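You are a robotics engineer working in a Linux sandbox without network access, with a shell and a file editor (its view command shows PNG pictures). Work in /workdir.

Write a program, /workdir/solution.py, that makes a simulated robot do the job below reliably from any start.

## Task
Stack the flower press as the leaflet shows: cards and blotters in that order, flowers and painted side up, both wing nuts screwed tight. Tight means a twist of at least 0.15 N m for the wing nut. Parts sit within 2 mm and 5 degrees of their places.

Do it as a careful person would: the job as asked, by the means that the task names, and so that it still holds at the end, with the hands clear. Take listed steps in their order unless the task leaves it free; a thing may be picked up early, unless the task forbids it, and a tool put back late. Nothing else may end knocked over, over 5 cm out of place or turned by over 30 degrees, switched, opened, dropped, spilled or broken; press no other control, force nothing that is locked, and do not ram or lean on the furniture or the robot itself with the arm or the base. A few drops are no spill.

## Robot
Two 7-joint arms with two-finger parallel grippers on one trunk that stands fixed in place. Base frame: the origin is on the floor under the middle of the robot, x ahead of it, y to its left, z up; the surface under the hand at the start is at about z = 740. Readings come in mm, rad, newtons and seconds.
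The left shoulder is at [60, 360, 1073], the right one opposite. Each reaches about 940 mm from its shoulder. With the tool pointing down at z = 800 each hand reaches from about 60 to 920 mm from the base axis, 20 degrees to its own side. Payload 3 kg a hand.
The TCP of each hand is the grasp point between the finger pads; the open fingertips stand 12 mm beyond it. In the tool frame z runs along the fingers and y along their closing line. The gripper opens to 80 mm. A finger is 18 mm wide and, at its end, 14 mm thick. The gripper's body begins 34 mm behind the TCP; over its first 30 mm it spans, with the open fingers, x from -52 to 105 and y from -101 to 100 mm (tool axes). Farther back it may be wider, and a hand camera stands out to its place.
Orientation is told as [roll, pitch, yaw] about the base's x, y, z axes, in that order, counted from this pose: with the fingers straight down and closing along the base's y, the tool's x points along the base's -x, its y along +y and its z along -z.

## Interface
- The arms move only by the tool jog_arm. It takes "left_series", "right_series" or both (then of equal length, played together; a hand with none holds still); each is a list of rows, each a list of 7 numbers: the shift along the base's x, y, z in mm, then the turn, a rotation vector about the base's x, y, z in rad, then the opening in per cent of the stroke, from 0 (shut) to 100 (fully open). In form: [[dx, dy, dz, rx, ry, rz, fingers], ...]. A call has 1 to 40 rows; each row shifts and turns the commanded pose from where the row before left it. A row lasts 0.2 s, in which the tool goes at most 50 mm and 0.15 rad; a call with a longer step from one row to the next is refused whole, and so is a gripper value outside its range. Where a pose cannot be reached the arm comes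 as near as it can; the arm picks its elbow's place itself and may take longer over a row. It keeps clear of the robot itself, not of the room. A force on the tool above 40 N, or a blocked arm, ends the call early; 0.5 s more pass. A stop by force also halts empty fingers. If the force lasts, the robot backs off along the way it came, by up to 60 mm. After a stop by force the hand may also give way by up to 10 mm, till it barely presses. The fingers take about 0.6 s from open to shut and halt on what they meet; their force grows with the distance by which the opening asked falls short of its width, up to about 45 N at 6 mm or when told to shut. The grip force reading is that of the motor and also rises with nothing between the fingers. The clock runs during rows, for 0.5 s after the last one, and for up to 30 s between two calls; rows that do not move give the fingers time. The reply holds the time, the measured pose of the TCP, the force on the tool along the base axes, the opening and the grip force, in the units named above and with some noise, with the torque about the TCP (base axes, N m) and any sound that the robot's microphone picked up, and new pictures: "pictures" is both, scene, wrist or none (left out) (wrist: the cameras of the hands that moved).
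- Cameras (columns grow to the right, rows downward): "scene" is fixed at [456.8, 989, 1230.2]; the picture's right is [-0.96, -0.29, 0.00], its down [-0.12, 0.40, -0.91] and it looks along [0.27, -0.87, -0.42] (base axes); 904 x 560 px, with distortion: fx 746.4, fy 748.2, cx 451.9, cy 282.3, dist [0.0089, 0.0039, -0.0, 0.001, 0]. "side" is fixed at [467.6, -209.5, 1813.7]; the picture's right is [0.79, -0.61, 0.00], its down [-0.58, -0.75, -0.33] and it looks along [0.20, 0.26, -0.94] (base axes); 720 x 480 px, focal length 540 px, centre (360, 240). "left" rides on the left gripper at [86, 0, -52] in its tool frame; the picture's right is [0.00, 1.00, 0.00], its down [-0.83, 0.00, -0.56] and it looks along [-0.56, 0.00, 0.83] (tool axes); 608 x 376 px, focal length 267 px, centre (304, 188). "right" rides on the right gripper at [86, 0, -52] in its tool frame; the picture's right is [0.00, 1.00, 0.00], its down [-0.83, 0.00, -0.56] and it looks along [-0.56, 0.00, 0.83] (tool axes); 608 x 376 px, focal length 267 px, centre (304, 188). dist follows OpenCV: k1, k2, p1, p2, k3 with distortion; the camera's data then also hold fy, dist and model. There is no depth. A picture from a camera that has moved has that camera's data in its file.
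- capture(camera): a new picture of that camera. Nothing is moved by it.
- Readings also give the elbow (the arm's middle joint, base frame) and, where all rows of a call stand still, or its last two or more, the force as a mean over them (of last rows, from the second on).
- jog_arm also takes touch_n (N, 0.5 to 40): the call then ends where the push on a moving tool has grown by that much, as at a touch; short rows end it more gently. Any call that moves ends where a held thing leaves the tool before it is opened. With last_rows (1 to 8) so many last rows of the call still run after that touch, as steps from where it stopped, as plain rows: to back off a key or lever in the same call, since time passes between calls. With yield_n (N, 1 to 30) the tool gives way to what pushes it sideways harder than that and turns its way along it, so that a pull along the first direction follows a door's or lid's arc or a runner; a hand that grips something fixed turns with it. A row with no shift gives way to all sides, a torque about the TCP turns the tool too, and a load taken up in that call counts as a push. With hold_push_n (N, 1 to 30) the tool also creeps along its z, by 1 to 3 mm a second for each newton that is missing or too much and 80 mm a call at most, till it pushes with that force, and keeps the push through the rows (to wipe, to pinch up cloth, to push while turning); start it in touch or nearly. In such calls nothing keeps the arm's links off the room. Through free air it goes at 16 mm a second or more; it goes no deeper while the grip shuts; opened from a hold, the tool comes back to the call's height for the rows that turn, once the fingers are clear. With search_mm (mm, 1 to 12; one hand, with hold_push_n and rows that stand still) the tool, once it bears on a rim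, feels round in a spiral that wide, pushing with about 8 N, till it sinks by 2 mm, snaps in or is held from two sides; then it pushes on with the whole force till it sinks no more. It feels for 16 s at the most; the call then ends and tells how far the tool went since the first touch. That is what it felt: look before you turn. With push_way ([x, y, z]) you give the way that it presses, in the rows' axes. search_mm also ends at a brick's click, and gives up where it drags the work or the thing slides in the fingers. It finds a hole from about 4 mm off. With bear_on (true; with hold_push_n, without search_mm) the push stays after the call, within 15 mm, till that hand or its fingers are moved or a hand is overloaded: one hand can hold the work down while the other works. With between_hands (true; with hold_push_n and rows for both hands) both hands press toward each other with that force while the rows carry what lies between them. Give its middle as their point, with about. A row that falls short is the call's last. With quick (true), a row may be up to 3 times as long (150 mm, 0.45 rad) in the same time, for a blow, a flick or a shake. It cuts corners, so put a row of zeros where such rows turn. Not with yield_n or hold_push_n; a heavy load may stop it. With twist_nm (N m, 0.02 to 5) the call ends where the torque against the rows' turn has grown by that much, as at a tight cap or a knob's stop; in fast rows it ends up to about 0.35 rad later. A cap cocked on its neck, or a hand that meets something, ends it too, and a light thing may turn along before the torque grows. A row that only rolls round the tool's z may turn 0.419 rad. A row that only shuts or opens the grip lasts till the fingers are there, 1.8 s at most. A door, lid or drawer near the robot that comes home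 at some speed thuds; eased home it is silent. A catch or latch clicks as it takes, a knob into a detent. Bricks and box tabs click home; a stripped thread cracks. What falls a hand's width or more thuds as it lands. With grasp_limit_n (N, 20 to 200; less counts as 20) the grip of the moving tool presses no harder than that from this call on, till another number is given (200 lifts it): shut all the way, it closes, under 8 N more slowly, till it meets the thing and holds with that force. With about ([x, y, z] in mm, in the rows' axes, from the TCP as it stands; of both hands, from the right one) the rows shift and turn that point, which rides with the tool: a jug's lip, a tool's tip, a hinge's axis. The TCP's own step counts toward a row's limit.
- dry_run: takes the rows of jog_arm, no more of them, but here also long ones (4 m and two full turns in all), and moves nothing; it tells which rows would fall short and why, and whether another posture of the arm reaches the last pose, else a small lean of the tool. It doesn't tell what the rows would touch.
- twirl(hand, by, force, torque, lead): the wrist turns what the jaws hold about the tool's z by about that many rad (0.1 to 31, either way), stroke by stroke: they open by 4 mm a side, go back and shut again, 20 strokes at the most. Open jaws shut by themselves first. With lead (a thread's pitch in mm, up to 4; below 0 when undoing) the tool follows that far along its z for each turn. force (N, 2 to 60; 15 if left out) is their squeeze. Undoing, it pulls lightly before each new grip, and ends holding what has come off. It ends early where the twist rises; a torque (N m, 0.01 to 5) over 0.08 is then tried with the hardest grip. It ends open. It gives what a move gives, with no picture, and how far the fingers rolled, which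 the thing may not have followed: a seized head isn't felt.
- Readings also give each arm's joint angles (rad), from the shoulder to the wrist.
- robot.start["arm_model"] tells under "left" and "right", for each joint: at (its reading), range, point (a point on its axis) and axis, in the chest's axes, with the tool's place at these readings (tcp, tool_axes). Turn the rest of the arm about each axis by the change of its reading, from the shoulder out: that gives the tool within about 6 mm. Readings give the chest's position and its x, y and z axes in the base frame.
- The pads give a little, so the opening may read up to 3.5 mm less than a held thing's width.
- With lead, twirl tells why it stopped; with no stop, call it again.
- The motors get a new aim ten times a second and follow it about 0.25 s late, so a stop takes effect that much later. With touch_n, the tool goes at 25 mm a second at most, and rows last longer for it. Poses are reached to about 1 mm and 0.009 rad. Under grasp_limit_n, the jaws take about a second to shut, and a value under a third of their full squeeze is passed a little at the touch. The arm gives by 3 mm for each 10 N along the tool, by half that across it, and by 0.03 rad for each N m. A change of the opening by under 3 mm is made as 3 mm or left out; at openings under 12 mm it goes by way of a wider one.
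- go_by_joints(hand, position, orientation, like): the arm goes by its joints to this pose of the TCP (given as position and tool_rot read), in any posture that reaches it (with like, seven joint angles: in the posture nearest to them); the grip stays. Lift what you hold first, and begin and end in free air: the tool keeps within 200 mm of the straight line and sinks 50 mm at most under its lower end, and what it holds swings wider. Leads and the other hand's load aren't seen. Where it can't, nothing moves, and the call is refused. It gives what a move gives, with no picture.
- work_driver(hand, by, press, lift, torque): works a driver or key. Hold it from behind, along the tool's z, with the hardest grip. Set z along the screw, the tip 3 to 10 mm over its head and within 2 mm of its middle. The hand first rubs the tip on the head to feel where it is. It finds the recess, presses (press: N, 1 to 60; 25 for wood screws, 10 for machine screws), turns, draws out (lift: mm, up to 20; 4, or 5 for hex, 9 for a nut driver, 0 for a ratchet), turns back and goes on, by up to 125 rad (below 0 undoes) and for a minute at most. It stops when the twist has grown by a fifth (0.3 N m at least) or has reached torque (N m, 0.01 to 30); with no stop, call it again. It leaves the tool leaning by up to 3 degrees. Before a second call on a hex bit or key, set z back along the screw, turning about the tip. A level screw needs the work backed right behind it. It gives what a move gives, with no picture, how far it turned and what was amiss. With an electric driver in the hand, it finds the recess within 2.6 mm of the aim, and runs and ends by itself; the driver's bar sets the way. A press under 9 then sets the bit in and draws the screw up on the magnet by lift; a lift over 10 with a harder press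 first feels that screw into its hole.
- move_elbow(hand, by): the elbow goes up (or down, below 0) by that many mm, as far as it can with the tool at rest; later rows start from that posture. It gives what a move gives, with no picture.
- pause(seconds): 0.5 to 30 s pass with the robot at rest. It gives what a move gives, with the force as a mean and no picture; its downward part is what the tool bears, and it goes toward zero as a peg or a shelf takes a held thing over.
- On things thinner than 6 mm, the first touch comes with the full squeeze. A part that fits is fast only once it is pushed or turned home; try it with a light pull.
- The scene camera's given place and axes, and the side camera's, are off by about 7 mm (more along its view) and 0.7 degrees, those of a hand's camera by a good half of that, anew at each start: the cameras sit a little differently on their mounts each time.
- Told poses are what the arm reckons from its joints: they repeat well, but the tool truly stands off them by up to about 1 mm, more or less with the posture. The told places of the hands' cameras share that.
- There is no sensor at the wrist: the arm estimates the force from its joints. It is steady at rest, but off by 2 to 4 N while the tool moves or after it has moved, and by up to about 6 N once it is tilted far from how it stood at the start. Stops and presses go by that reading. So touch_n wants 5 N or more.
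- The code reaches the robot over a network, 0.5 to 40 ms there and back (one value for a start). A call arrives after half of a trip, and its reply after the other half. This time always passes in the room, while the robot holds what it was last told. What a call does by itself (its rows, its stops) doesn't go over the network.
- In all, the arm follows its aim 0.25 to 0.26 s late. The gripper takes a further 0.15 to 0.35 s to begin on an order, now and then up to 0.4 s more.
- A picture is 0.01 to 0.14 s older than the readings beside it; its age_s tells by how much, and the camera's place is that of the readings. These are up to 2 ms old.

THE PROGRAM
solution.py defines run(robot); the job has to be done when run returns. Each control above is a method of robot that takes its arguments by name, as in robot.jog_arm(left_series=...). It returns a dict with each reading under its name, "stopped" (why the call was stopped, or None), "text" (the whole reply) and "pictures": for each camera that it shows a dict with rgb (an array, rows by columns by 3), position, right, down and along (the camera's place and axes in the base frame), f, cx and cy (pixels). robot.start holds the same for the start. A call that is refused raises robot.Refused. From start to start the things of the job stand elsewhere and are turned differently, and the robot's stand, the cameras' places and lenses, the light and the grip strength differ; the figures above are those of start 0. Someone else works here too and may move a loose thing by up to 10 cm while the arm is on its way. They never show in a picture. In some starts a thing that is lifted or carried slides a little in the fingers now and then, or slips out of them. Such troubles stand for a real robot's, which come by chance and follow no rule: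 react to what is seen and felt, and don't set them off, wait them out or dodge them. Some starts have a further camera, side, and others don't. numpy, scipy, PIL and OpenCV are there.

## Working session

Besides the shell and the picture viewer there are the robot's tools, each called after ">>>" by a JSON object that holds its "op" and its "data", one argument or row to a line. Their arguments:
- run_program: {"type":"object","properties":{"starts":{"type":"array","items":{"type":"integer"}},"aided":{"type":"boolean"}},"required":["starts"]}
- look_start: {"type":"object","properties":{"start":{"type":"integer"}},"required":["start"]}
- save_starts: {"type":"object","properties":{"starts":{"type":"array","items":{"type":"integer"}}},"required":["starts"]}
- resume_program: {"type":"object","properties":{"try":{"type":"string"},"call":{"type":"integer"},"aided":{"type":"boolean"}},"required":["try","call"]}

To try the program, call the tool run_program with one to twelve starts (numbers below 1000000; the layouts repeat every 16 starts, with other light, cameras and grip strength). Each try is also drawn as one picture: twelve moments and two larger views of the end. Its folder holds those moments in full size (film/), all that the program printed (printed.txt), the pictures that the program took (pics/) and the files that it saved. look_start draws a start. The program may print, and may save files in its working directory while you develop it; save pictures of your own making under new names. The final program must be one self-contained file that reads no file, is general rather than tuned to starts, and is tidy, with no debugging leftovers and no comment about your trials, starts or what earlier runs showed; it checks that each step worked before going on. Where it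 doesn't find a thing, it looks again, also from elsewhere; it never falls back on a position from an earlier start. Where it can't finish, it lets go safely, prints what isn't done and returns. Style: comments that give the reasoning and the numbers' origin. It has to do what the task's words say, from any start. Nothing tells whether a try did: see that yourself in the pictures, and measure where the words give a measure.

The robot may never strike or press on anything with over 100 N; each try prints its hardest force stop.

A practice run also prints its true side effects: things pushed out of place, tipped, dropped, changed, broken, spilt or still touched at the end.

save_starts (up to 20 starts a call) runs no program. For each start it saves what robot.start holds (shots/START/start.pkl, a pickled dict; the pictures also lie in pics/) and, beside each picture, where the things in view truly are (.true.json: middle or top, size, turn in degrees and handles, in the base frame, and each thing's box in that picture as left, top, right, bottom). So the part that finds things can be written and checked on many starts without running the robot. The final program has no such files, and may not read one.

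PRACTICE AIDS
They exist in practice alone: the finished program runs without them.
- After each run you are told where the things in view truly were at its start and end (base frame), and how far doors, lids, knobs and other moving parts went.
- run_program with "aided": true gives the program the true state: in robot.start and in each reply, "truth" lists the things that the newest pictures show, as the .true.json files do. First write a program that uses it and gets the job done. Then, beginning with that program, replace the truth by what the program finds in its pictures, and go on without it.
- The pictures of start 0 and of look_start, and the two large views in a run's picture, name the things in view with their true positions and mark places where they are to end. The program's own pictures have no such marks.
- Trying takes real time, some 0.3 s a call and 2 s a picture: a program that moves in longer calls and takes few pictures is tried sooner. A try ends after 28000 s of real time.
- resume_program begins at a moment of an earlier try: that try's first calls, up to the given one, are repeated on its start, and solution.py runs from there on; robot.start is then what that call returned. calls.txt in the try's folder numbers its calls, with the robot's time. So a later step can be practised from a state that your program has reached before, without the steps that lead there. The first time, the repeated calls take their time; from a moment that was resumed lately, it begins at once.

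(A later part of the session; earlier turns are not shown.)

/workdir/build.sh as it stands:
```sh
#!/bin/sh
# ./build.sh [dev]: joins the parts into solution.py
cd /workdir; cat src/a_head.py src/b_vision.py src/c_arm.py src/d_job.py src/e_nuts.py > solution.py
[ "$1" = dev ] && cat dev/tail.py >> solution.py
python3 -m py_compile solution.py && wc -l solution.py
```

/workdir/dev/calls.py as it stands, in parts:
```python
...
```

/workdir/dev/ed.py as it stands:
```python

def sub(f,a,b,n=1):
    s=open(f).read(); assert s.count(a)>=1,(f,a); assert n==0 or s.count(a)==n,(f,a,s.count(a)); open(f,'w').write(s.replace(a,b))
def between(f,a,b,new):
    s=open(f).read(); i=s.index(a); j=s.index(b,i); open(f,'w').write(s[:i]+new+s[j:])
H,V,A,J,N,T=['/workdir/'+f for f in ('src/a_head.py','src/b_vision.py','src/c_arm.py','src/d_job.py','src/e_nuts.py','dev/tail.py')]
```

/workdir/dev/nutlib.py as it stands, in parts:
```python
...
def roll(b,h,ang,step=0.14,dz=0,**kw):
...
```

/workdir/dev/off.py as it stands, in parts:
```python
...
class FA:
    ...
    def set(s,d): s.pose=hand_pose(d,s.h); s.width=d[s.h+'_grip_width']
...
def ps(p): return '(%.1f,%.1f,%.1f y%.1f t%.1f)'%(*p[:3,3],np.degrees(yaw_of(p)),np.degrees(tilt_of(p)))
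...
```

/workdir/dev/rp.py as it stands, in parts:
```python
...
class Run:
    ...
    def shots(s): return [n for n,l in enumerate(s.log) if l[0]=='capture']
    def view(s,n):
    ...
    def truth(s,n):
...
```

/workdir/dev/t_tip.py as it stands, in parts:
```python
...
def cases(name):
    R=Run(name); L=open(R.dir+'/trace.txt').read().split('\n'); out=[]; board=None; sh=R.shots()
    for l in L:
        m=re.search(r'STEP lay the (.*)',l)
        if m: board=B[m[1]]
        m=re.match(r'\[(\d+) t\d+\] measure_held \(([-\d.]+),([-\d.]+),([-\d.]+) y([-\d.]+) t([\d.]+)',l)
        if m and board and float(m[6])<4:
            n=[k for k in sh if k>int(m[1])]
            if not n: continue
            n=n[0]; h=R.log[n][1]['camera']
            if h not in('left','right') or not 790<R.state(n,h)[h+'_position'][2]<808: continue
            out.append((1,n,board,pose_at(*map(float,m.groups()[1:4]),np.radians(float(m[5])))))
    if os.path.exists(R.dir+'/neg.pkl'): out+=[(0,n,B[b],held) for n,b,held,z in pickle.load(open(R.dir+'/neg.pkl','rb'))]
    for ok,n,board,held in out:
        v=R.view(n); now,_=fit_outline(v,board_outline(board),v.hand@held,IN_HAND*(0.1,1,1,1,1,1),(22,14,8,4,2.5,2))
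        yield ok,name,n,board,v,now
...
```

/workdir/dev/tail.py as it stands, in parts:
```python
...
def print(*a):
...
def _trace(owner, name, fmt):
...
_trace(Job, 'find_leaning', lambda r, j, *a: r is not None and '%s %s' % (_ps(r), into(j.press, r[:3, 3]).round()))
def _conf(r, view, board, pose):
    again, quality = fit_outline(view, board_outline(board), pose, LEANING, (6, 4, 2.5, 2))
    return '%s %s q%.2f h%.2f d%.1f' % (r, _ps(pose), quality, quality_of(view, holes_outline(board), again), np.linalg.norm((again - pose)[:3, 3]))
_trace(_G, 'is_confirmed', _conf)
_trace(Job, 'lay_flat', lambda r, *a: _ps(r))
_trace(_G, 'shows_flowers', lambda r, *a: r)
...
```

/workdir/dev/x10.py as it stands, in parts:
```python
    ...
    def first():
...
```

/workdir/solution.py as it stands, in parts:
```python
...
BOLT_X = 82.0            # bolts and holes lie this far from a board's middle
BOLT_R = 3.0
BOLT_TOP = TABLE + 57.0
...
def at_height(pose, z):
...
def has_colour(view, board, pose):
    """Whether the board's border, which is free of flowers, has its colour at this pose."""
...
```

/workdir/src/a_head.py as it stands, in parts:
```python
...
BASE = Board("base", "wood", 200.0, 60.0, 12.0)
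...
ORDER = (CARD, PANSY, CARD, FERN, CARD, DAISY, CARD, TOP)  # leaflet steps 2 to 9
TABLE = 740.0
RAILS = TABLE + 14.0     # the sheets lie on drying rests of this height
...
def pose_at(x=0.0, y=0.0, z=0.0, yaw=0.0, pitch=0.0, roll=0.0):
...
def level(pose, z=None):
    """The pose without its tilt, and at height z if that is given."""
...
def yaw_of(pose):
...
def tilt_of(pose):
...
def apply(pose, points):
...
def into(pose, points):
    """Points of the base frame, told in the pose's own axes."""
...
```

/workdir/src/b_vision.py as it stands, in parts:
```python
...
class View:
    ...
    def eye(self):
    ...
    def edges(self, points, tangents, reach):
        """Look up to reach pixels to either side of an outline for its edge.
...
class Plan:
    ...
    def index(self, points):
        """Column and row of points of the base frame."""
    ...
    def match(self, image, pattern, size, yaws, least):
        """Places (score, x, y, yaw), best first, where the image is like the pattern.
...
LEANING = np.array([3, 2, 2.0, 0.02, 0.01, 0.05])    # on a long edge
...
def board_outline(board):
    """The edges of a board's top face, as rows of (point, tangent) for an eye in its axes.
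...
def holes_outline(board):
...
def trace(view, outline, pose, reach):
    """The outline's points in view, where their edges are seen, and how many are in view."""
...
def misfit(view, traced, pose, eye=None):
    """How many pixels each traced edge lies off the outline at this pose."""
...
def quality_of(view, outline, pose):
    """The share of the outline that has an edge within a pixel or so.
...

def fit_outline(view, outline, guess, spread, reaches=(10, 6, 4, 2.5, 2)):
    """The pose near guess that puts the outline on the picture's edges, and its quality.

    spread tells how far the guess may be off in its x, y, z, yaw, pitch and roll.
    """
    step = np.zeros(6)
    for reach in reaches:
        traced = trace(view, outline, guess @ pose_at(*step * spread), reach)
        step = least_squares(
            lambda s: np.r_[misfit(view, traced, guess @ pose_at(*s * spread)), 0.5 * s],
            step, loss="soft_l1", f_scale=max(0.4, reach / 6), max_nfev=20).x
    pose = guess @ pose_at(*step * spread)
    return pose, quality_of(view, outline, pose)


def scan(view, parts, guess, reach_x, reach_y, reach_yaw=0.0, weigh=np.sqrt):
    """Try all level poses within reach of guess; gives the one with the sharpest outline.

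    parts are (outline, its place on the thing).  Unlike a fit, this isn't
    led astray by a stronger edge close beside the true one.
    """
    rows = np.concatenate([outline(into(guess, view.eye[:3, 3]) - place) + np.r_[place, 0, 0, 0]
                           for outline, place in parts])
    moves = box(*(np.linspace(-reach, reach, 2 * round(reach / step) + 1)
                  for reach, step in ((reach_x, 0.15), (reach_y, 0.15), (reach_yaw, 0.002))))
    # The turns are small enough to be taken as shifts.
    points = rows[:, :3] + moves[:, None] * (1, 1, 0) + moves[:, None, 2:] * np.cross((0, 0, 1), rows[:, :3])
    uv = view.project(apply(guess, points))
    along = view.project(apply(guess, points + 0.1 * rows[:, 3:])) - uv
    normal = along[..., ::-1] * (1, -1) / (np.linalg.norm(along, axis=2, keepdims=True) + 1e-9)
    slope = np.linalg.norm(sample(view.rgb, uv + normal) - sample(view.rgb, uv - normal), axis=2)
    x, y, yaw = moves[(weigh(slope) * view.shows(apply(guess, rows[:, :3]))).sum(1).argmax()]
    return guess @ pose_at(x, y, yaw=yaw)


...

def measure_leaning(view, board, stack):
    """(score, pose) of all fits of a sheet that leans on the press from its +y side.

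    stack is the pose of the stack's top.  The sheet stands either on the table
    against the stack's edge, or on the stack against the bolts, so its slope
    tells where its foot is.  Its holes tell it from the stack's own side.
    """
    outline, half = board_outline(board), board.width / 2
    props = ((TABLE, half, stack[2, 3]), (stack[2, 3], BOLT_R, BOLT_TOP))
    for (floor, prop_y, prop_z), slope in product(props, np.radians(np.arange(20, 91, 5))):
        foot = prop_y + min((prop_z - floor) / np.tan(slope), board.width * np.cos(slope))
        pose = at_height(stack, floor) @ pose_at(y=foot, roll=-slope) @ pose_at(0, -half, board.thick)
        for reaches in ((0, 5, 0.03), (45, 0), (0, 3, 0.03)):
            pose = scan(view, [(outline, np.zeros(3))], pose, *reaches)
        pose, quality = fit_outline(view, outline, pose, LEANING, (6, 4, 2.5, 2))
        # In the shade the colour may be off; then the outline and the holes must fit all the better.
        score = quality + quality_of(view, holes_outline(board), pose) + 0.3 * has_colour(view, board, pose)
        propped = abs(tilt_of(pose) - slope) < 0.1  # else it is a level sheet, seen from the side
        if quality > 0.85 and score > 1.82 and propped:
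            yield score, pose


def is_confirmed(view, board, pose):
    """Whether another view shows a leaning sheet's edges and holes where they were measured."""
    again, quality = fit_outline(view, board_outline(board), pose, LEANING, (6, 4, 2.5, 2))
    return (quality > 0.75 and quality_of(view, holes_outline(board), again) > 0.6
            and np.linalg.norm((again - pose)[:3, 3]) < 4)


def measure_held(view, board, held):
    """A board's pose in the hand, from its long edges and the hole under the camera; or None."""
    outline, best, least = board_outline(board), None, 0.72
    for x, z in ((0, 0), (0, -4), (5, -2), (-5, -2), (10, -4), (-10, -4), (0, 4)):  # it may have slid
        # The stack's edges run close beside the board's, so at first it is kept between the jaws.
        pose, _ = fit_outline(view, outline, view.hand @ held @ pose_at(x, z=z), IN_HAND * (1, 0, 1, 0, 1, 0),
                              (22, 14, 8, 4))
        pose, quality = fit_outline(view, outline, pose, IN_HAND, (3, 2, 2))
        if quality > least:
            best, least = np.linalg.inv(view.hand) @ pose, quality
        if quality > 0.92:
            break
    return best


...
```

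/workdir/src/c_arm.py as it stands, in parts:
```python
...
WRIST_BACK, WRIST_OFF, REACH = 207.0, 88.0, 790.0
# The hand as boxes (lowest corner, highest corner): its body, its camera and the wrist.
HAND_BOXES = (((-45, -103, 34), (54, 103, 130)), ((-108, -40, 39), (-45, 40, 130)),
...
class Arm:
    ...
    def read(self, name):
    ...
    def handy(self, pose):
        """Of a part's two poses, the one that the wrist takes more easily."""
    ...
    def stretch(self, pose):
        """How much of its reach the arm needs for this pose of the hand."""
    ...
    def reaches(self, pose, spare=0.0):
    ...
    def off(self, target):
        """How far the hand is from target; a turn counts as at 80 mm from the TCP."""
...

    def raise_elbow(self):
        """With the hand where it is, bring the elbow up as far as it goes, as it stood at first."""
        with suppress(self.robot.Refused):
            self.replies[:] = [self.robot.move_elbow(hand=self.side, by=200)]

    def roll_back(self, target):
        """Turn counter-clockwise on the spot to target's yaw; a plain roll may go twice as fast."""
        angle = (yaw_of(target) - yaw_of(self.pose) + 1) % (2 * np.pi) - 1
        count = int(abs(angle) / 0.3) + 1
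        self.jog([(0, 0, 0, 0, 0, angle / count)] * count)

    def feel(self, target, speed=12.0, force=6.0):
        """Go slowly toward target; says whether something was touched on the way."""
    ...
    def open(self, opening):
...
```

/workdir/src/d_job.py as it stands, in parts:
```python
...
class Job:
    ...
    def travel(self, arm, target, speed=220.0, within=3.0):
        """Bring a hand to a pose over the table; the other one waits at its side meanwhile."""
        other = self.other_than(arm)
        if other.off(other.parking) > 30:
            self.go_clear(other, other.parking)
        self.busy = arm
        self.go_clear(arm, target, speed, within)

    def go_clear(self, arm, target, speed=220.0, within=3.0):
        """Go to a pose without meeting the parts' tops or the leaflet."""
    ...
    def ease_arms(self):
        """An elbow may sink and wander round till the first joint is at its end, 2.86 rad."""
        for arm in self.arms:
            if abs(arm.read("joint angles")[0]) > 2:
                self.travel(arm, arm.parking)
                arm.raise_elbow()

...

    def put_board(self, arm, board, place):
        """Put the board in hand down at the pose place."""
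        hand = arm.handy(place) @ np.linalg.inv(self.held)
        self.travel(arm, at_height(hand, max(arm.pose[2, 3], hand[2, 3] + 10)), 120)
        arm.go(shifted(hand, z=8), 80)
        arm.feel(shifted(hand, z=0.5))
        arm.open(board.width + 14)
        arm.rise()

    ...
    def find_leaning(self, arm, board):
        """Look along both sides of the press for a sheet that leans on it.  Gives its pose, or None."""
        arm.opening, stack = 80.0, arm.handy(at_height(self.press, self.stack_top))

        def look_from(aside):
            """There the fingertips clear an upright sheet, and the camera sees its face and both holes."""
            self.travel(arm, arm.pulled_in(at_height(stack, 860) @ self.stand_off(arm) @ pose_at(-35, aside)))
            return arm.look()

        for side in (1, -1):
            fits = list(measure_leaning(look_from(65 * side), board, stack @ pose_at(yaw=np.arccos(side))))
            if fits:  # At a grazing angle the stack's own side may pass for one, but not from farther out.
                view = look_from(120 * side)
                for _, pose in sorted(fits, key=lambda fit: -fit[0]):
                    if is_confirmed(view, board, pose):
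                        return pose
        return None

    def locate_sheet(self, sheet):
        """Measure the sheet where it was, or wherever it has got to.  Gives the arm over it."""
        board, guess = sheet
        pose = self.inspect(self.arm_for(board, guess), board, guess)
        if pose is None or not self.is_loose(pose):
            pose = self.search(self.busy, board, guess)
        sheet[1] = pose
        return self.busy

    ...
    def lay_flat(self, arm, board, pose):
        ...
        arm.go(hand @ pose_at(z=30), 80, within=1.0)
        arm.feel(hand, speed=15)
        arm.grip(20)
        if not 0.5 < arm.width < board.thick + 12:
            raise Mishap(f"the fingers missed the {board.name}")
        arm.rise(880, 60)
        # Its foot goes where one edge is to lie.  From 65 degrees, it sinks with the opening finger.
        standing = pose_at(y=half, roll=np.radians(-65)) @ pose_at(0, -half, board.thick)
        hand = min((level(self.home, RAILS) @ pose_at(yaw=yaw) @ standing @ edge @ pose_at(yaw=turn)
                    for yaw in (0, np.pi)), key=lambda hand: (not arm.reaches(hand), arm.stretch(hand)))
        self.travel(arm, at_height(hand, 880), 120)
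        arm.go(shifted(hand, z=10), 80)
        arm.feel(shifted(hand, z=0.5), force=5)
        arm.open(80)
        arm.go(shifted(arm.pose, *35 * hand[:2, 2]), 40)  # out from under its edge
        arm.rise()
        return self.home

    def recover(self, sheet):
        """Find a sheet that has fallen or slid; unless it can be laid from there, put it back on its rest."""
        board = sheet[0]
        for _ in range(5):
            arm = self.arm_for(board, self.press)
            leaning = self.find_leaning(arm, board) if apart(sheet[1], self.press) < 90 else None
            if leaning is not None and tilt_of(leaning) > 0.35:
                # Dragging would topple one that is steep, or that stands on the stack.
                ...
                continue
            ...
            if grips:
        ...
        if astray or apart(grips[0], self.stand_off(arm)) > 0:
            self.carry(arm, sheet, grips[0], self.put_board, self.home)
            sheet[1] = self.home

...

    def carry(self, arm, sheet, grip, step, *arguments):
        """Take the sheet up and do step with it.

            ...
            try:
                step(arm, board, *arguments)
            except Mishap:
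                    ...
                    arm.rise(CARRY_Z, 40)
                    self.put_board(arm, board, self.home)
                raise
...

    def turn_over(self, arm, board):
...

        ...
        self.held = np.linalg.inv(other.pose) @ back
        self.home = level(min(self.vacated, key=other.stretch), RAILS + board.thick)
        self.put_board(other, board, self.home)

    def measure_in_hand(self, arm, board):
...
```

```bash
cd /workdir && python dev/calls.py 063_start14 246 270 card | sed 's/(\[[67][0-9][0-9], 3[0-9][0-9], 75[0-9]\][^)]*)//g' | cut -c1-330; python dev/shots.py 063_start14:248,261,267,275
```

```text
246 capture [([527.0, 159.0, 754.0], -4.0, 0), ([540.0, 235.0, 752.0], -9.0, 6), ([659.0, 333.0, 756.0], -96.0, 0), ([766.0, 320.0, 756.0], -91.0, 0)]
247 l 2 [1.8, -12.8, -0.1, -0.1] 85 [] [529.5, 235.1, 835.7] -0.146 F [-0.7, 0.7, 0.3] tw -0.02 w 68.0  ([527, 159, 754], -4, 0), ([540, 235, 752], -9, 6), , 
248 capture [([527.0, 159.0, 754.0], -4.0, 0), ([540.0, 235.0, 752.0], -9.0, 6), ([659.0, 333.0, 756.0], -96.0, 0), ([766.0, 320.0, 756.0], -91.0, 0)]
249 l 6 [89.1, -12.5, -47.1, -0.0] 85 [] [618.8, 223.0, 788.3] -0.155 F [-1.5, 0.1, -0.5] tw 0.07 w 68.0  ([527, 159, 754], -4, 0), ([540, 235, 752], -9, 6), , 
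250 l 6 [-0.2, -0.4, -23.7, 0.0] 85 [6.0] [618.5, 221.8, 772.3] -0.154 F [-1.0, -0.5, 2.1] tw 0.12 w 68.2 stopped in row 6 ( ([527, 159, 754], -4, 0), ([540, 235, 752], -9, 6), , 
251 l 3 [0.0, 0.0, 0.0, 0.0] 0 [20] [618.1, 222.4, 772.4] -0.154 F [-0.8, -0.8, 0.7] tw 0.0 w 53.6  ([527, 160, 754], -4, 0), ([540, 235, 752], -9, 6), , 
252 l 6 [0.0, 0.0, 49.6, 0.0] 0 [] [618.5, 223.0, 821.7] -0.154 F [-0.9, -1.2, -1.2] tw 0.12 w 53.6  ([527, 160, 754], -4, 0), ([540, 235, 801], -9, 6), , 
253 l 13 [-30.7, 12.7, 0.0, -1.5] 0 [] [587.6, 236.5, 821.8] -1.62 F [0.1, -1.9, -1.1] tw 0.04 w 53.6  ([527, 160, 754], -4, 0), ([591, 317, 809], -93, 0), , 
254 l 4 [0.2, -0.8, -45.0, -0.0] 0 [] [587.7, 235.2, 776.7] -1.628 F [-0.5, -0.4, 0.2] tw 0.01 w 53.6  ([527, 160, 754], -4, 0), ([592, 315, 764], -93, 0), , 
255 l 4 [0.1, 0.5, -7.4, 0.0] 0 [6.0] [587.6, 235.1, 769.3] -1.629 F [-1.1, -0.7, 0.3] tw 0.07 w 53.6  ([527, 160, 754], -4, 0), ([592, 315, 757], -93, 0), ([659, 333, 760], -96, 4), 
256 l 3 [0.0, 0.0, 0.0, 0.0] 85 [] [587.6, 235.1, 769.4] -1.629 F [-1.2, -0.6, 0.1] tw 0.07 w 67.6  ([527, 160, 754], -4, 0), ([592, 315, 756], -93, 0), ([656, 333, 760], -94, 3), 
257 l 5 [0.0, 0.0, 65.6, 0.0] 85 [] [587.4, 235.5, 834.9] -1.629 F [-0.3, -0.9, -0.4] tw 0.01 w 67.6  ([527, 160, 754], -4, 0), ([592, 315, 756], -93, 0), , 
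258 l 13 [-72.1, -75.3, 0.1, 1.6] 85 [] [516.1, 159.8, 834.9] -0.063 F [0.0, -1.0, -0.5] tw 0.08 w 67.6  ([527, 160, 754], -4, 0), ([592, 315, 756], -93, 0), , 
259 capture [([527.0, 160.0, 754.0], -4.0, 0), ([592.0, 315.0, 756.0], -93.0, 0), ([656.0, 333.0, 756.0], -94.0, 0), ([766.0, 320.0, 756.0], -91.0, 0)]
260 l 13 [76.5, 166.9, 0.1, -1.6] 85 [] [592.3, 327.3, 835.1] -1.621 F [-0.7, -1.5, 0.4] tw 0.08 w 67.6  ([527, 160, 754], -4, 0), ([592, 315, 756], -93, 0), , 
261 capture [([527.0, 160.0, 754.0], -4.0, 0), ([592.0, 315.0, 756.0], -93.0, 0), ([656.0, 333.0, 756.0], -94.0, 0), ([766.0, 320.0, 756.0], -91.0, 0)]
262 l 4 [0.4, -1.2, -49.6, -0.0] 85 [] [592.4, 325.8, 785.5] -1.629 F [-0.8, -1.3, -0.2] tw 0.01 w 67.6  ([527, 160, 754], -4, 0), ([592, 315, 756], -93, 0), , 
263 l 6 [0.3, 0.3, -24.0, 0.0] 85 [6.0] [593.2, 325.3, 770.8] -1.628 F [-0.6, -1.1, -0.9] tw 0.0 w 67.6 stopped in row 6 ( ([527, 160, 754], -4, 0), ([592, 315, 756], -93, 0), , 
264 l 3 [0.0, 0.0, 0.0, 0.0] 0 [20] [593.1, 325.4, 770.9] -1.628 F [-0.3, -0.9, -1.6] tw 0.02 w 0.0  ([527, 160, 754], -4, 0), ([592, 315, 756], -93, 0), , 
265 l 3 [0.0, 0.0, 0.0, 0.0] 17 [] [593.1, 325.4, 770.9] -1.628 F [-0.2, -1.1, -1.9] tw 0.0 w 14.0  ([527, 160, 754], -4, 0), ([592, 315, 756], -93, 0), , 
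266 l 5 [0.0, 0.0, 64.1, 0.0] 17 [] [592.8, 325.2, 835.1] -1.628 F [-0.7, -1.4, 0.0] tw 0.02 w 14.0  ([527, 160, 754], -4, 0), ([592, 315, 756], -93, 0), , 
267 l 2 [-0.1, 0.9, -0.1, 0.0] 85 [] [592.7, 326.2, 834.8] -1.629 F [-0.8, -1.8, 0.2] tw -0.09 w 68.2  ([527, 160, 754], -4, 0), ([592, 315, 756], -93, 0), , 
268 capture [([527.0, 160.0, 754.0], -4.0, 0), ([592.0, 315.0, 756.0], -93.0, 0), ([655.0, 333.0, 756.0], -94.0, 0), ([766.0, 320.0, 756.0], -91.0, 0)]
269 l 4 [-3.0, -50.5, -49.7, 0.0] 85 [] [589.4, 275.7, 785.0] -1.627 F [-0.4, -0.4, -1.2] tw 0.01 w 68.2  ([527, 160, 754], -4, 0), ([592, 315, 756], -93, 0), , 
```

View /workdir/dev/m.png

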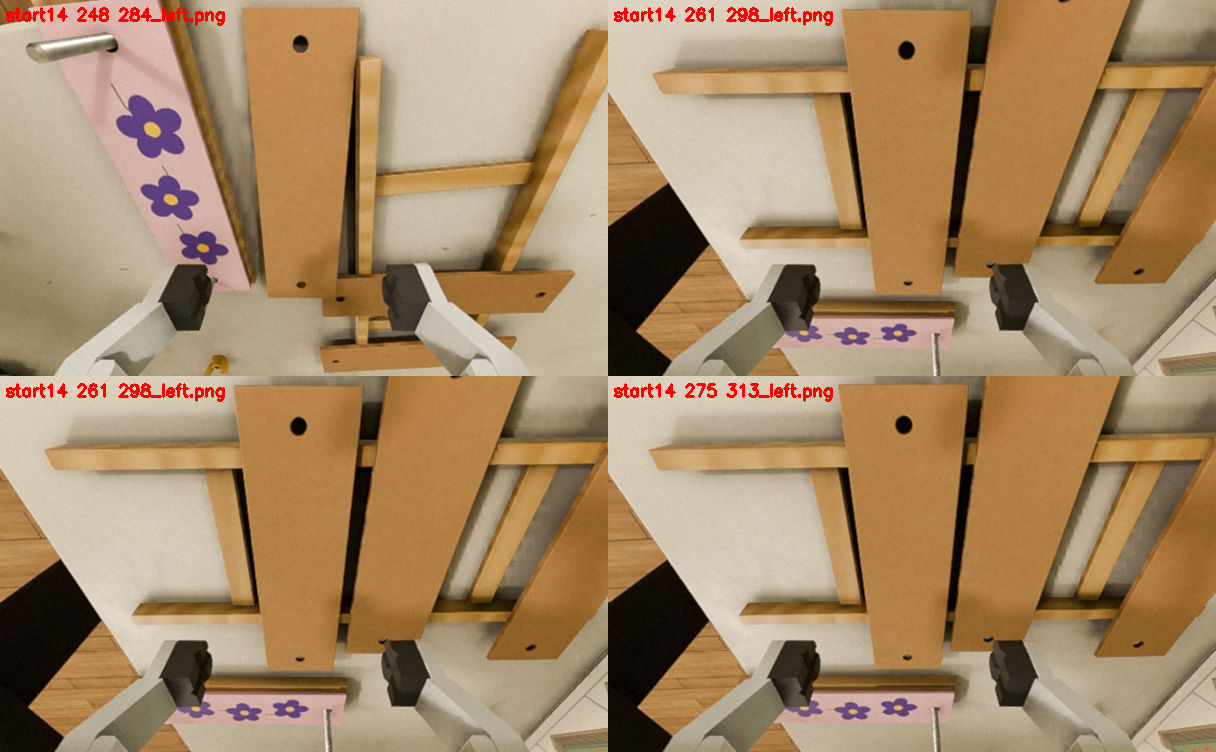

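```bash
cd /workdir && python - <<'E'
exec(open('/workdir/dev/ed.py').read())
sub(A,'''    def raise_elbow(self):
        """With the hand where it is, bring the elbow up as far as it goes, as it stood at first."""
        with suppress(self.robot.Refused):
            self.replies[:] = [self.robot.move_elbow(hand=self.side, by=200)]
''','''    def raise_elbow(self):
        """With the hand parked, bring the elbow back over the shoulder if it has wandered off.

        Each round trip swings it out by 0.3 rad of the third joint.  From 1.1 rad
        on it passes the shoulder on the wrong side, and the first joint runs to its end.
        """
        if abs(self.read("joint angles")[2]) > 0.55:
            with suppress(self.robot.Refused):
                self.replies[:] = [self.robot.go_by_joints(
                    hand=self.side, position=self.parking[:3, 3].tolist(),
                    orientation=[0.0, 0.0, float(yaw_of(self.parking))], like=PARKED_JOINTS)]
''')
sub(A,'''# The hand as boxes (lowest''','''PARKED_JOINTS = [0.0, -0.4, 0.0, 2.7, 0.0, 0.8, -1.8]  # of either arm, with its elbow at the highest
# The hand as boxes (lowest''')
sub(J,'''            self.go_clear(other, other.parking)
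        self.busy = arm
''','''            self.go_clear(other, other.parking)
            other.raise_elbow()
        self.busy = arm
''')
sub(J,'''        """An elbow may sink and wander round till the first joint is at its end, 2.86 rad."""
''','''        """Park and straighten an arm whose first joint is nearing its end, 2.86 rad."""
''')
sub(J,'''    def put_board(self, arm, board, place):
        """Put the board in hand down at the pose place."""
        hand = arm.handy(place) @ np.linalg.inv(self.held)
''','''    def home_for(self, arm, board):
        """Where this arm can put the sheet back: its own place on the rests, else the nearest vacant one."""
        if arm.stretch(level(self.home)) > REACH:
            self.home = level(min(self.vacated, key=arm.stretch), RAILS + board.thick)
        return self.home

    def put_back(self, arm, board):
        """Put the sheet in hand down on a rest."""
        hand = arm.handy(self.home_for(arm, board)) @ np.linalg.inv(self.held)
''')
sub(J,"self.carry(arm, sheet, grips[0], self.put_board, self.home)","self.carry(arm, sheet, grips[0], self.put_back)")
sub(J,"self.put_board(arm, board, self.home)","self.put_back(arm, board)")
sub(J,'''        self.home = level(min(self.vacated, key=other.stretch), RAILS + board.thick)
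        self.put_board(other, board, self.home)
''','''        self.put_back(other, board)
''')
sub(J,"def carry(self, arm, sheet, grip, step, *arguments):","def carry(self, arm, sheet, grip, step):")
sub(J,"step(arm, board, *arguments)","step(arm, board)")
sub(J,'''        hand = min((level(self.home, RAILS) @ pose_at(yaw=yaw) @ standing @ edge @ pose_at(yaw=turn)
                    for yaw in (0, np.pi)), key=lambda hand: (not arm.reaches(hand), arm.stretch(hand)))
''','''        home = level(self.home_for(arm, board), RAILS)
        hand = min((home @ pose_at(yaw=yaw) @ standing @ edge @ pose_at(yaw=turn) for yaw in (0, np.pi)),
                   key=lambda hand: (not arm.reaches(hand), arm.stretch(hand)))
''')
E
grep -n "put_board" src/*.py dev/tail.py; cat dev/rp.py; cat dev/t_lean2.py | head -40
```

```text
# offline access to a run: Run('014_start0').view(286)
import sys; sys.path.insert(0,'/workdir/dev')
from off import *
import os,re
class Run:
    def __init__(s,name):
        s.dir='/workdir/runs/'+name; s.log=pickle.load(open(s.dir+'/log.pkl','rb')); s.mount={}
        for h in('left','right'):
            d=s.log[0][2]
            if h in d['pictures']: s.mount[h]=np.linalg.inv(hand_pose(d,h))@told(d['pictures'][h])
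        if os.path.exists(s.dir+'/mounts.pkl'): s.mount.update(pickle.load(open(s.dir+'/mounts.pkl','rb')))
        s.files=dict(zip(s.shots(),[f for f in sorted(glob.glob(s.dir+'/pics/*.png'),key=lambda f:int(os.path.basename(f).split('_')[0])) if not os.path.basename(f).startswith('000')]))
    def state(s,n,h):
        for k in range(n,-1,-1):
            if h+'_position' in s.log[k][2]: return s.log[k][2]
    def shots(s): return [n for n,l in enumerate(s.log) if l[0]=='capture']
    def view(s,n):
        h=s.log[n][1]['camera']; pic=dict(s.log[n][2]['pictures'][h])
        pic['rgb']=cv2.imread(s.files[n])[...,::-1]
        d=s.state(n,h); a=FA(d,h,pic); a.side=h; a.mount=s.mount[h]; v=a.view(d,pic); v.raw=pic['rgb']; return v
    def truth(s,n):
        for k in range(n,-1,-1):
            if s.log[k][2].get('truth'): return truth(s.log[k][2])
from rp import *
R=Run('060_start10'); v=R.view(133); T=R.truth(133)
b=[t for t in T if 'base' in t['name']][0]; print(b['centre'],b['yaw'],[(t['centre'],t['yaw'],t['tilt']) for t in T if 'pansy' in t['name']])
for yaw in (0,np.pi):
  stack=pose_at(*b['centre'][:2],756,np.radians(b['yaw'])+yaw); board=PANSY
  if into(stack,v.eye[:3,3])[1]<0: continue
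  outline, half = board_outline(board), board.width / 2
  for (floor, prop_y, prop_z), slope in product(((756,BOLT_R,BOLT_TOP),), np.radians(np.arange(50, 81, 5))):
        foot = prop_y + min((prop_z - floor) / np.tan(slope), board.width * np.cos(slope))
        pose = at_height(stack, floor) @ pose_at(y=foot, roll=-slope) @ pose_at(0, -half, board.thick)
        for reaches in ((0, 5, 0.03), (45, 0), (0, 3, 0.03)):
            pose = scan(v, [(outline, np.zeros(3))], pose, *reaches)
        pose, quality = fit_outline(v, outline, pose, LEANING, (6, 4, 2.5, 2))
        border = apply(pose, box(np.linspace(-90, 90, 19), (4 - board.width / 2, board.width / 2 - 4), (0,)))
        print(round(np.degrees(slope)),ps(pose),'q%.2f h%.2f'%(quality,quality_of(v, holes_outline(board), pose)),has_colour(v,board,pose),np.median(sample(v.tone,v.project(border)[None])[0],0))
```

```bash
cd /workdir && python - <<'E'
exec(open('/workdir/dev/ed.py').read())
sub(J,"if arm.stretch(level(self.home)) > REACH:","if arm.stretch(level(self.home)) > REACH - 10:")
E
./build.sh; cat > dev/t_lean3.py <<'E'
from rp import *
import re
def joint(views, outline, guess, spread, reaches):
    step = np.zeros(6)
    for reach in reaches:
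        traces = [trace(view, outline, guess @ pose_at(*step * spread), reach) for view in views]
        step = least_squares(lambda s: np.concatenate([misfit(view, traced, guess @ pose_at(*s * spread)) for view, traced in zip(views, traces)] + [0.5 * s]),
            step, loss="soft_l1", f_scale=max(0.4, reach / 6), max_nfev=20).x
    return guess @ pose_at(*step * spread)
for d in sorted(glob.glob('/workdir/runs/063_*')):
    R=Run(os.path.basename(d)); k=None; seen=set(); sh=R.shots()
    for line in open(d+'/trace.txt'):
        m=re.match(r'DROP \d+ (\d)',line)
        if m: k=int(m[1])
        m=re.match(r'\[(\d+) t\d+\] is_confirmed (\w+) \(([-\d.]+),([-\d.]+),([-\d.]+) y([-\d.]+) t([\d.]+)\)',line)
        if not m or m[1] in seen: continue
        seen.add(m[1]); n=int(m[1]); board=ORDER[k-1]
        v1,v2=R.view(sh[sh.index(n)-1]),R.view(n); T=R.truth(n)
        b=[t for t in T if 'base' in t['name']][0]
        top=TABLE+sum(2.8 if x.thick==3 else x.thick for x in (BASE,*ORDER[:k-1]))
        stack=min((pose_at(*b['centre'][:2],top,np.radians(b['yaw'])+y) for y in (0,np.pi)),key=lambda s:-into(s,v1.eye[:3,3])[1])
        tr=[t for t in T if board.name in t['name'] and 10<t['tilt']<170]
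        fits=sorted(measure_leaning(v1,board,stack),key=lambda f:-f[0])
        print(d[-7:],n,m[2],'truth',[(t['centre'],t['tilt']) for t in tr])
        for sc,p in fits[:2]:
            o=board_outline(board)
            again,_=fit_outline(v2,o,p,LEANING,(6,4,2.5,2))
            q=joint([v1,v2],o,p,LEANING,(8,6,4,2.5,2))
            print('     ',ps(p),'->',ps(q),' '.join('q%.2f h%.2f'%(quality_of(v,o,q),quality_of(v,holes_outline(board),q)) for v in (v1,v2)))
E
cd dev && python t_lean3.py 2>&1 | cut -c1-170
```

```text
1954 solution.py
start11 60 False truth [([672.0, -74.0, 778.0], 14)]
      (675.0,-107.1,768.0 y-174.9 t87.3) -> (681.9,-103.2,757.4 y-171.8 t99.3) q0.82 h0.96 q0.77 h0.71
start11 121 True truth [([659.0, -88.0, 754.0], 27)]
      (658.6,-88.0,754.2 y170.0 t27.7) -> (658.0,-87.8,754.9 y169.9 t27.5) q1.00 h1.00 q1.00 h1.00
      (658.5,-88.0,754.3 y170.0 t27.8) -> (658.0,-87.8,754.9 y169.9 t27.5) q1.00 h1.00 q1.00 h1.00
start11 207 False truth [([661.0, -93.0, 755.0], 29)]
      (659.3,-92.8,759.5 y169.8 t29.0) -> (661.0,-92.9,756.8 y169.4 t30.0) q1.00 h1.00 q1.00 h1.00
      (659.6,-92.8,759.1 y169.7 t29.1) -> (661.0,-92.9,756.8 y169.4 t30.0) q1.00 h1.00 q1.00 h1.00
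start11 324 True truth [([631.0, -57.0, 788.0], 63)]
      (629.7,-57.6,788.0 y170.2 t63.1) -> (629.5,-57.6,788.1 y170.2 t63.2) q0.98 h1.00 q1.00 h1.00
      (629.8,-57.6,788.0 y170.2 t63.1) -> (629.5,-57.6,788.1 y170.2 t63.2) q0.98 h1.00 q1.00 h1.00
start11 384 True truth []
start11 393 True truth [([666.0, -17.0, 759.0], 42)]
      (667.0,-14.4,760.5 y-10.4 t41.7) -> (665.9,-14.1,762.1 y-10.4 t41.8) q1.00 h1.00 q1.00 h1.00
      (667.1,-14.4,760.3 y-10.4 t41.7) -> (665.9,-14.1,762.1 y-10.4 t41.8) q1.00 h1.00 q1.00 h1.00
start14 58 True truth []
      (543.9,132.3,761.1 y177.4 t85.1) -> (546.7,133.8,756.5 y179.2 t91.4) q0.83 h0.96 q0.77 h0.85
start14 123 False truth [([585.0, 210.0, 752.0], 19)]
start14 230 True truth [([539.0, 196.0, 756.0], 31)]
      (537.8,197.4,760.1 y-4.0 t30.3) -> (539.3,197.1,757.7 y-3.8 t30.0) q1.00 h1.00 q0.94 h0.85
      (537.8,197.4,760.1 y-4.0 t30.3) -> (539.3,197.0,757.7 y-3.8 t29.9) q1.00 h1.00 q0.94 h0.85
start14 244 False truth []
      (509.3,131.0,767.2 y173.1 t94.5) -> (509.6,128.8,776.5 y-168.7 t103.7) q0.62 h0.42 q0.54 h0.75
start14 391 False truth []
      (540.7,188.0,763.9 y-1.1 t91.7) -> (541.4,188.3,764.1 y-0.2 t106.7) q1.00 h1.00 q0.81 h0.83
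start14 458 False truth [([544.0, 170.0, 787.0], 15)]
      (521.0,147.6,791.0 y176.6 t49.7) -> (521.6,148.2,788.6 y176.7 t49.0) q0.85 h0.92 q0.52 h0.62
start14 513 False truth [([517.0, 199.0, 760.0], 45)]
start14 517 True truth [([517.0, 199.0, 760.0], 45)]
      (516.5,200.0,760.8 y-3.5 t45.1) -> (517.1,200.1,762.0 y-3.6 t45.7) q1.00 h1.00 q0.96 h0.88
      (516.4,200.0,760.6 y-3.5 t45.1) -> (517.1,200.1,762.0 y-3.6 t45.6) q1.00 h1.00 q0.96 h0.88
start15 74 True truth [([686.0, -24.0, 753.0], 23)]
      (686.1,-24.2,754.8 y-2.3 t23.2) -> (685.9,-24.0,755.3 y-2.2 t23.9) q1.00 h1.00 q0.95 h1.00
      (686.1,-24.2,754.8 y-2.3 t23.3) -> (685.9,-24.0,755.3 y-2.2 t24.0) q1.00 h1.00 q0.97 h1.00
start15 215 False truth [([656.0, -47.0, 783.0], 57)]
_start8 112 True truth [([618.0, 64.0, 781.0], 63)]
      (619.7,62.6,782.3 y-104.3 t63.1) -> (619.4,63.5,780.8 y-104.3 t62.5) q1.00 h1.00 q1.00 h1.00
      (619.6,62.9,781.8 y-104.3 t62.9) -> (619.4,63.5,780.8 y-104.3 t62.5) q1.00 h1.00 q1.00 h1.00
_start8 169 False truth [([645.0, 64.0, 755.0], 30)]
      (644.7,63.4,756.7 y-104.6 t30.5) -> (645.7,64.0,759.3 y-104.6 t19.9) q0.87 h0.96 q0.93 h1.00
      (647.6,65.9,763.9 y-104.0 t25.8) -> (645.8,64.1,759.4 y-104.6 t20.2) q0.89 h0.96 q0.93 h0.96
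_start8 255 True truth [([563.0, 72.0, 755.0], 30)]
      (562.1,72.4,755.0 y76.0 t31.0) -> (561.9,71.8,756.5 y76.0 t31.4) q1.00 h1.00 q1.00 h1.00
      (562.1,72.5,754.9 y75.9 t31.0) -> (561.9,71.8,756.5 y76.0 t31.4) q1.00 h1.00 q1.00 h1.00
_start8 336 False truth [([614.0, 64.0, 792.0], 53)]
_start8 355 False truth []
      (667.0,62.0,750.3 y-103.7 t16.0) -> (664.7,61.6,745.5 y-104.7 t2.5) q0.96 h0.96 q0.99 h1.00
      (642.9,72.3,789.4 y-99.7 t89.9) -> (641.4,69.9,795.6 y-102.6 t89.9) q0.50 h0.46 q0.94 h0.83
_start8 427 True truth [([553.0, 58.0, 756.0], 34)]
      (552.9,58.3,757.4 y75.8 t35.0) -> (552.6,57.7,758.5 y75.9 t35.6) q1.00 h1.00 q1.00 h1.00
      (552.9,58.3,757.4 y75.8 t35.0) -> (552.6,57.7,758.5 y75.9 t35.7) q1.00 h1.00 q1.00 h1.00
```

```bash
cd /workdir && python - <<'E'
exec(open('/workdir/dev/ed.py').read())
s=open(V).read()
a=s.index('def fit_outline('); b=s.index('def scan(view')
s=s[:a]+'''def fit_to_views(views, outline, guess, spread, reaches):
    """The pose near guess that puts the outline on the pictures' edges.

    spread tells how far the guess may be off in its x, y, z, yaw, pitch and roll.
    """
    def misfits(s):
        pose = guess @ pose_at(*s * spread)
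        return np.concatenate([misfit(view, traced, pose) for view, traced in zip(views, traces)] + [0.5 * s])

    step = np.zeros(6)
    for reach in reaches:
        traces = [trace(view, outline, guess @ pose_at(*step * spread), reach) for view in views]
        step = least_squares(misfits, step, loss="soft_l1", f_scale=max(0.4, reach / 6), max_nfev=20).x
    return guess @ pose_at(*step * spread)


def fit_outline(view, outline, guess, spread, reaches=(10, 6, 4, 2.5, 2)):
    """The same for one view; gives the pose and its quality."""
    pose = fit_to_views([view], outline, guess, spread, reaches)
    return pose, quality_of(view, outline, pose)


'''+s[b:]
a=s.index('def is_confirmed('); b=s.index('def measure_held(')
s=s[:a]+'''def measure_leaning(views, board, stack):
    """The pose of such a sheet, if its edges and holes fit in all the views; else None.

    At a grazing angle the stack's own side may pass for one, but not from two places at once.
    """
    fits = chain(*(leaning_fits(view, board, stack) for view in views))
    for _, guess in sorted(fits, key=lambda fit: -fit[0]):
        pose = fit_to_views(views, board_outline(board), guess, LEANING, (8, 6, 4, 2.5, 2))
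        if tilt_of(pose) < 1.65 and all(quality_of(view, outline(board), pose) > least for view in views
                                        for outline, least in ((board_outline, 0.85), (holes_outline, 0.75))):
            return pose
    return None


'''+s[b:]
s=s.replace('def measure_leaning(view, board, stack):','def leaning_fits(view, board, stack):')
open(V,'w').write(s)
between(J,'''        for side in (1, -1):
            fits = list(measure_leaning(''','''    def locate_sheet(''','''        for side in (1, -1):
            views = [look_from(aside * side) for aside in (65, 120)]
            pose = measure_leaning(views, board, stack @ pose_at(yaw=np.arccos(side)))
            if pose is not None:
                return pose
        return None

''')
s=open(T).read()
a=s.index('def _conf('); b=s.index("_trace(Job, 'lay_flat'")
open(T,'w').write(s[:a]+s[b:])
E
grep -n "def find_leaning" -A22 src/d_job.py; ./build.sh; cat > dev/t_lean3.py <<'E'
from rp import *
import re
for d in sorted(glob.glob('/workdir/runs/063_*')):
    R=Run(os.path.basename(d)); k=None; seen=set(); sh=R.shots()
    for line in open(d+'/trace.txt'):
        m=re.match(r'DROP \d+ (\d)',line)
        if m: k=int(m[1])
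        m=re.match(r'\[(\d+) t\d+\] is_confirmed (\w+) ',line)
        if not m or m[1] in seen: continue
        seen.add(m[1]); n=int(m[1]); board=ORDER[k-1]
        v1,v2=R.view(sh[sh.index(n)-1]),R.view(n); T=R.truth(n)
        b=[t for t in T if 'base' in t['name']][0]
        top=TABLE+sum(2.8 if x.thick==3 else x.thick for x in (BASE,*ORDER[:k-1]))
        stack=min((pose_at(*b['centre'][:2],top,np.radians(b['yaw'])+y) for y in (0,np.pi)),key=lambda s:-into(s,v1.eye[:3,3])[1])
        tr=[t for t in T if board.name in t['name'] and 10<t['tilt']<170]
        p=measure_leaning([v1,v2],board,stack)
        print(d[-7:],n,m[2],'truth',[(t['centre'],t['tilt']) for t in tr],p is not None and ps(p))
E
cd dev && python t_lean3.py 2>&1 | cut -c1-170
```

```text
461:    def find_leaning(self, arm, board):
462-        """Look along both sides of the press for a sheet that leans on it.  Gives its pose, or None."""
463-        arm.opening, stack = 80.0, arm.handy(at_height(self.press, self.stack_top))
464-
465-        def look_from(aside):
466-            """There the fingertips clear an upright sheet, and the camera sees its face and both holes."""
467-            self.travel(arm, arm.pulled_in(at_height(stack, 860) @ self.stand_off(arm) @ pose_at(-35, aside)))
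468-            return arm.look()
469-
470-        for side in (1, -1):
471-            views = [look_from(aside * side) for aside in (65, 120)]
472-            pose = measure_leaning(views, board, stack @ pose_at(yaw=np.arccos(side)))
473-            if pose is not None:
474-                return pose
475-        return None
476-
477-    def locate_sheet(self, sheet):
478-        """Measure the sheet where it was, or wherever it has got to.  Gives the arm over it."""
479-        board, guess = sheet
480-        pose = self.inspect(self.arm_for(board, guess), board, guess)
481-        if pose is None or not self.is_loose(pose):
482-            pose = self.search(self.busy, board, guess)
483-        sheet[1] = pose
1966 solution.py
start11 60 False truth [([672.0, -74.0, 778.0], 14)] False
start11 121 True truth [([659.0, -88.0, 754.0], 27)] (658.0,-87.8,754.9 y169.9 t27.5)
start11 207 False truth [([661.0, -93.0, 755.0], 29)] (661.0,-92.9,756.8 y169.4 t30.0)
start11 324 True truth [([631.0, -57.0, 788.0], 63)] (629.5,-57.6,788.1 y170.2 t63.2)
start11 384 True truth [] False
start11 393 True truth [([666.0, -17.0, 759.0], 42)] (665.9,-14.1,762.1 y-10.4 t41.8)
start14 58 True truth [] False
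start14 123 False truth [([585.0, 210.0, 752.0], 19)] False
start14 230 True truth [([539.0, 196.0, 756.0], 31)] (539.3,197.1,757.7 y-3.8 t30.0)
start14 244 False truth [] (537.9,134.5,741.8 y170.0 t93.6)
start14 391 False truth [] False
start14 458 False truth [([544.0, 170.0, 787.0], 15)] False
start14 513 False truth [([517.0, 199.0, 760.0], 45)] False
start14 517 True truth [([517.0, 199.0, 760.0], 45)] (517.1,200.1,762.0 y-3.6 t45.7)
start15 74 True truth [([686.0, -24.0, 753.0], 23)] (685.9,-24.0,755.3 y-2.2 t23.9)
start15 215 False truth [([656.0, -47.0, 783.0], 57)] False
_start8 112 True truth [([618.0, 64.0, 781.0], 63)] (619.4,63.5,780.8 y-104.3 t62.5)
_start8 169 False truth [([645.0, 64.0, 755.0], 30)] (645.7,64.0,759.3 y-104.6 t19.9)
_start8 255 True truth [([563.0, 72.0, 755.0], 30)] (561.9,71.8,756.5 y76.0 t31.4)
_start8 336 False truth [([614.0, 64.0, 792.0], 53)] False
_start8 355 False truth [] (664.7,61.6,745.5 y-104.7 t2.5)
_start8 427 True truth [([553.0, 58.0, 756.0], 34)] (552.6,57.7,758.5 y75.9 t35.6)
```

```bash
cd /workdir && python - <<'E'
exec(open('/workdir/dev/ed.py').read())
sub(V,'''        if tilt_of(pose) < 1.65 and all(quality_of(view, outline(board), pose) > least for view in views
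                                        for outline, least in ((board_outline, 0.85), (holes_outline, 0.75))):
            return pose
''','''        edges, holes = (min(quality_of(view, outline(board), pose) for view in views)
                        for outline in (board_outline, holes_outline))
        stands = tilt_of(pose) < 1.65 and apply(pose, (0, board.width / 2, 0))[2] > TABLE - 3
        if stands and edges > 0.85 and holes > 0.75:
            return pose
''')
E
./build.sh; python dev/shots.py 063_start15:213,215 063_start8:334,336
```

```text
1968 solution.py
```

View /workdir/dev/m.png

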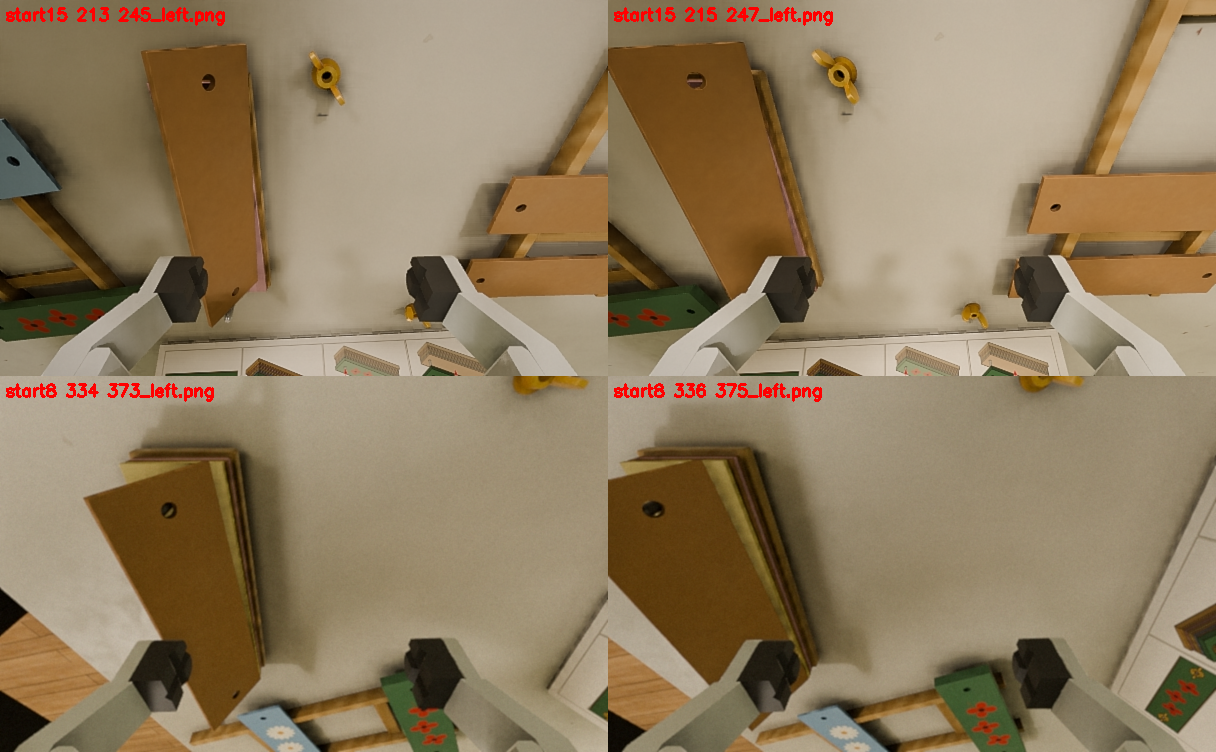

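```bash
cd /workdir && cat > dev/t_lean4.py <<'E'
from rp import *
import rp,time
import solution as S
def leaning_fits(view, board, stack):
    outline, half = board_outline(board), board.width / 2
    props = ((TABLE, half, stack[2, 3]), (stack[2, 3], BOLT_R, BOLT_TOP))
    for (floor, prop_y, prop_z), slope, skew in product(props, np.radians(np.arange(20, 91, 5)), (0, 0.06, -0.06)):
        foot = prop_y + min((prop_z - floor) / np.tan(slope), board.width * np.cos(slope))
        pose = at_height(stack, floor) @ pose_at(y=foot + BOLT_X * abs(skew) * SH, yaw=skew, roll=-slope) @ pose_at(0, -half, board.thick)
        for reaches in ((0, 5, 0.03), (45, 0), (0, 3, 0.03)):
            pose = scan(view, [(outline, np.zeros(3))], pose, *reaches)
        pose, quality = fit_outline(view, outline, pose, LEANING, (6, 4, 2.5, 2))
        score = quality + quality_of(view, holes_outline(board), pose) + 0.3 * has_colour(view, board, pose)
        propped = abs(tilt_of(pose) - slope) < 0.1
        if quality > 0.85 and score > 1.82 and propped:
            yield score, pose
S.leaning_fits=leaning_fits
for SH in (0,0.5):
  for name,n,k in (('063_start15',215,3),('063_start8',336,5)):
    R=Run(name); sh=R.shots(); board=ORDER[k-1]
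    v1,v2=R.view(sh[sh.index(n)-1]),R.view(n); T=R.truth(n)
    b=[t for t in T if 'base' in t['name']][0]
    top=TABLE+sum(2.8 if x.thick==3 else x.thick for x in (BASE,*ORDER[:k-1]))
    stack=min((pose_at(*b['centre'][:2],top,np.radians(b['yaw'])+y) for y in (0,np.pi)),key=lambda s:-into(s,v1.eye[:3,3])[1])
    tr=[t for t in T if board.name in t['name'] and 10<t['tilt']<170]
    t=time.time(); p=S.measure_leaning([v1,v2],board,stack)
    print(name,SH,b['centre'],b['yaw'],[(t['centre'],t['yaw'],t['tilt']) for t in tr],p is not None and ps(p),'%.1fs'%(time.time()-t))
    print('   ',[(round(s,2),ps(p)) for s,p in sorted(leaning_fits(v1,board,stack),key=lambda f:-f[0])[:3]])
E
head -5 dev/off.py; cd dev; python t_lean4.py 2>&1 | cut -c1-220
```

```text
# offline helpers: the vision part with a stand-in for the arm
import pickle,json,glob,sys,time
exec(open('/workdir/src/a_head.py').read()+open('/workdir/src/b_vision.py').read())
np.set_printoptions(precision=2,suppress=True,linewidth=170)
def hand_pose(d,h): 
063_start15 0 [676.0, -58.0, 768.0] -2.0 [([656.0, -47.0, 783.0], -6.0, 57)] False 55.8s
    []
063_start8 0 [606.0, 64.0, 768.0] -104.0 [([614.0, 64.0, 792.0], -102.0, 53)] False 34.3s
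    []
063_start15 0.5 [676.0, -58.0, 768.0] -2.0 [([656.0, -47.0, 783.0], -6.0, 57)] False 35.2s
    []
063_start8 0.5 [606.0, 64.0, 768.0] -104.0 [([614.0, 64.0, 792.0], -102.0, 53)] False 25.4s
    []
```

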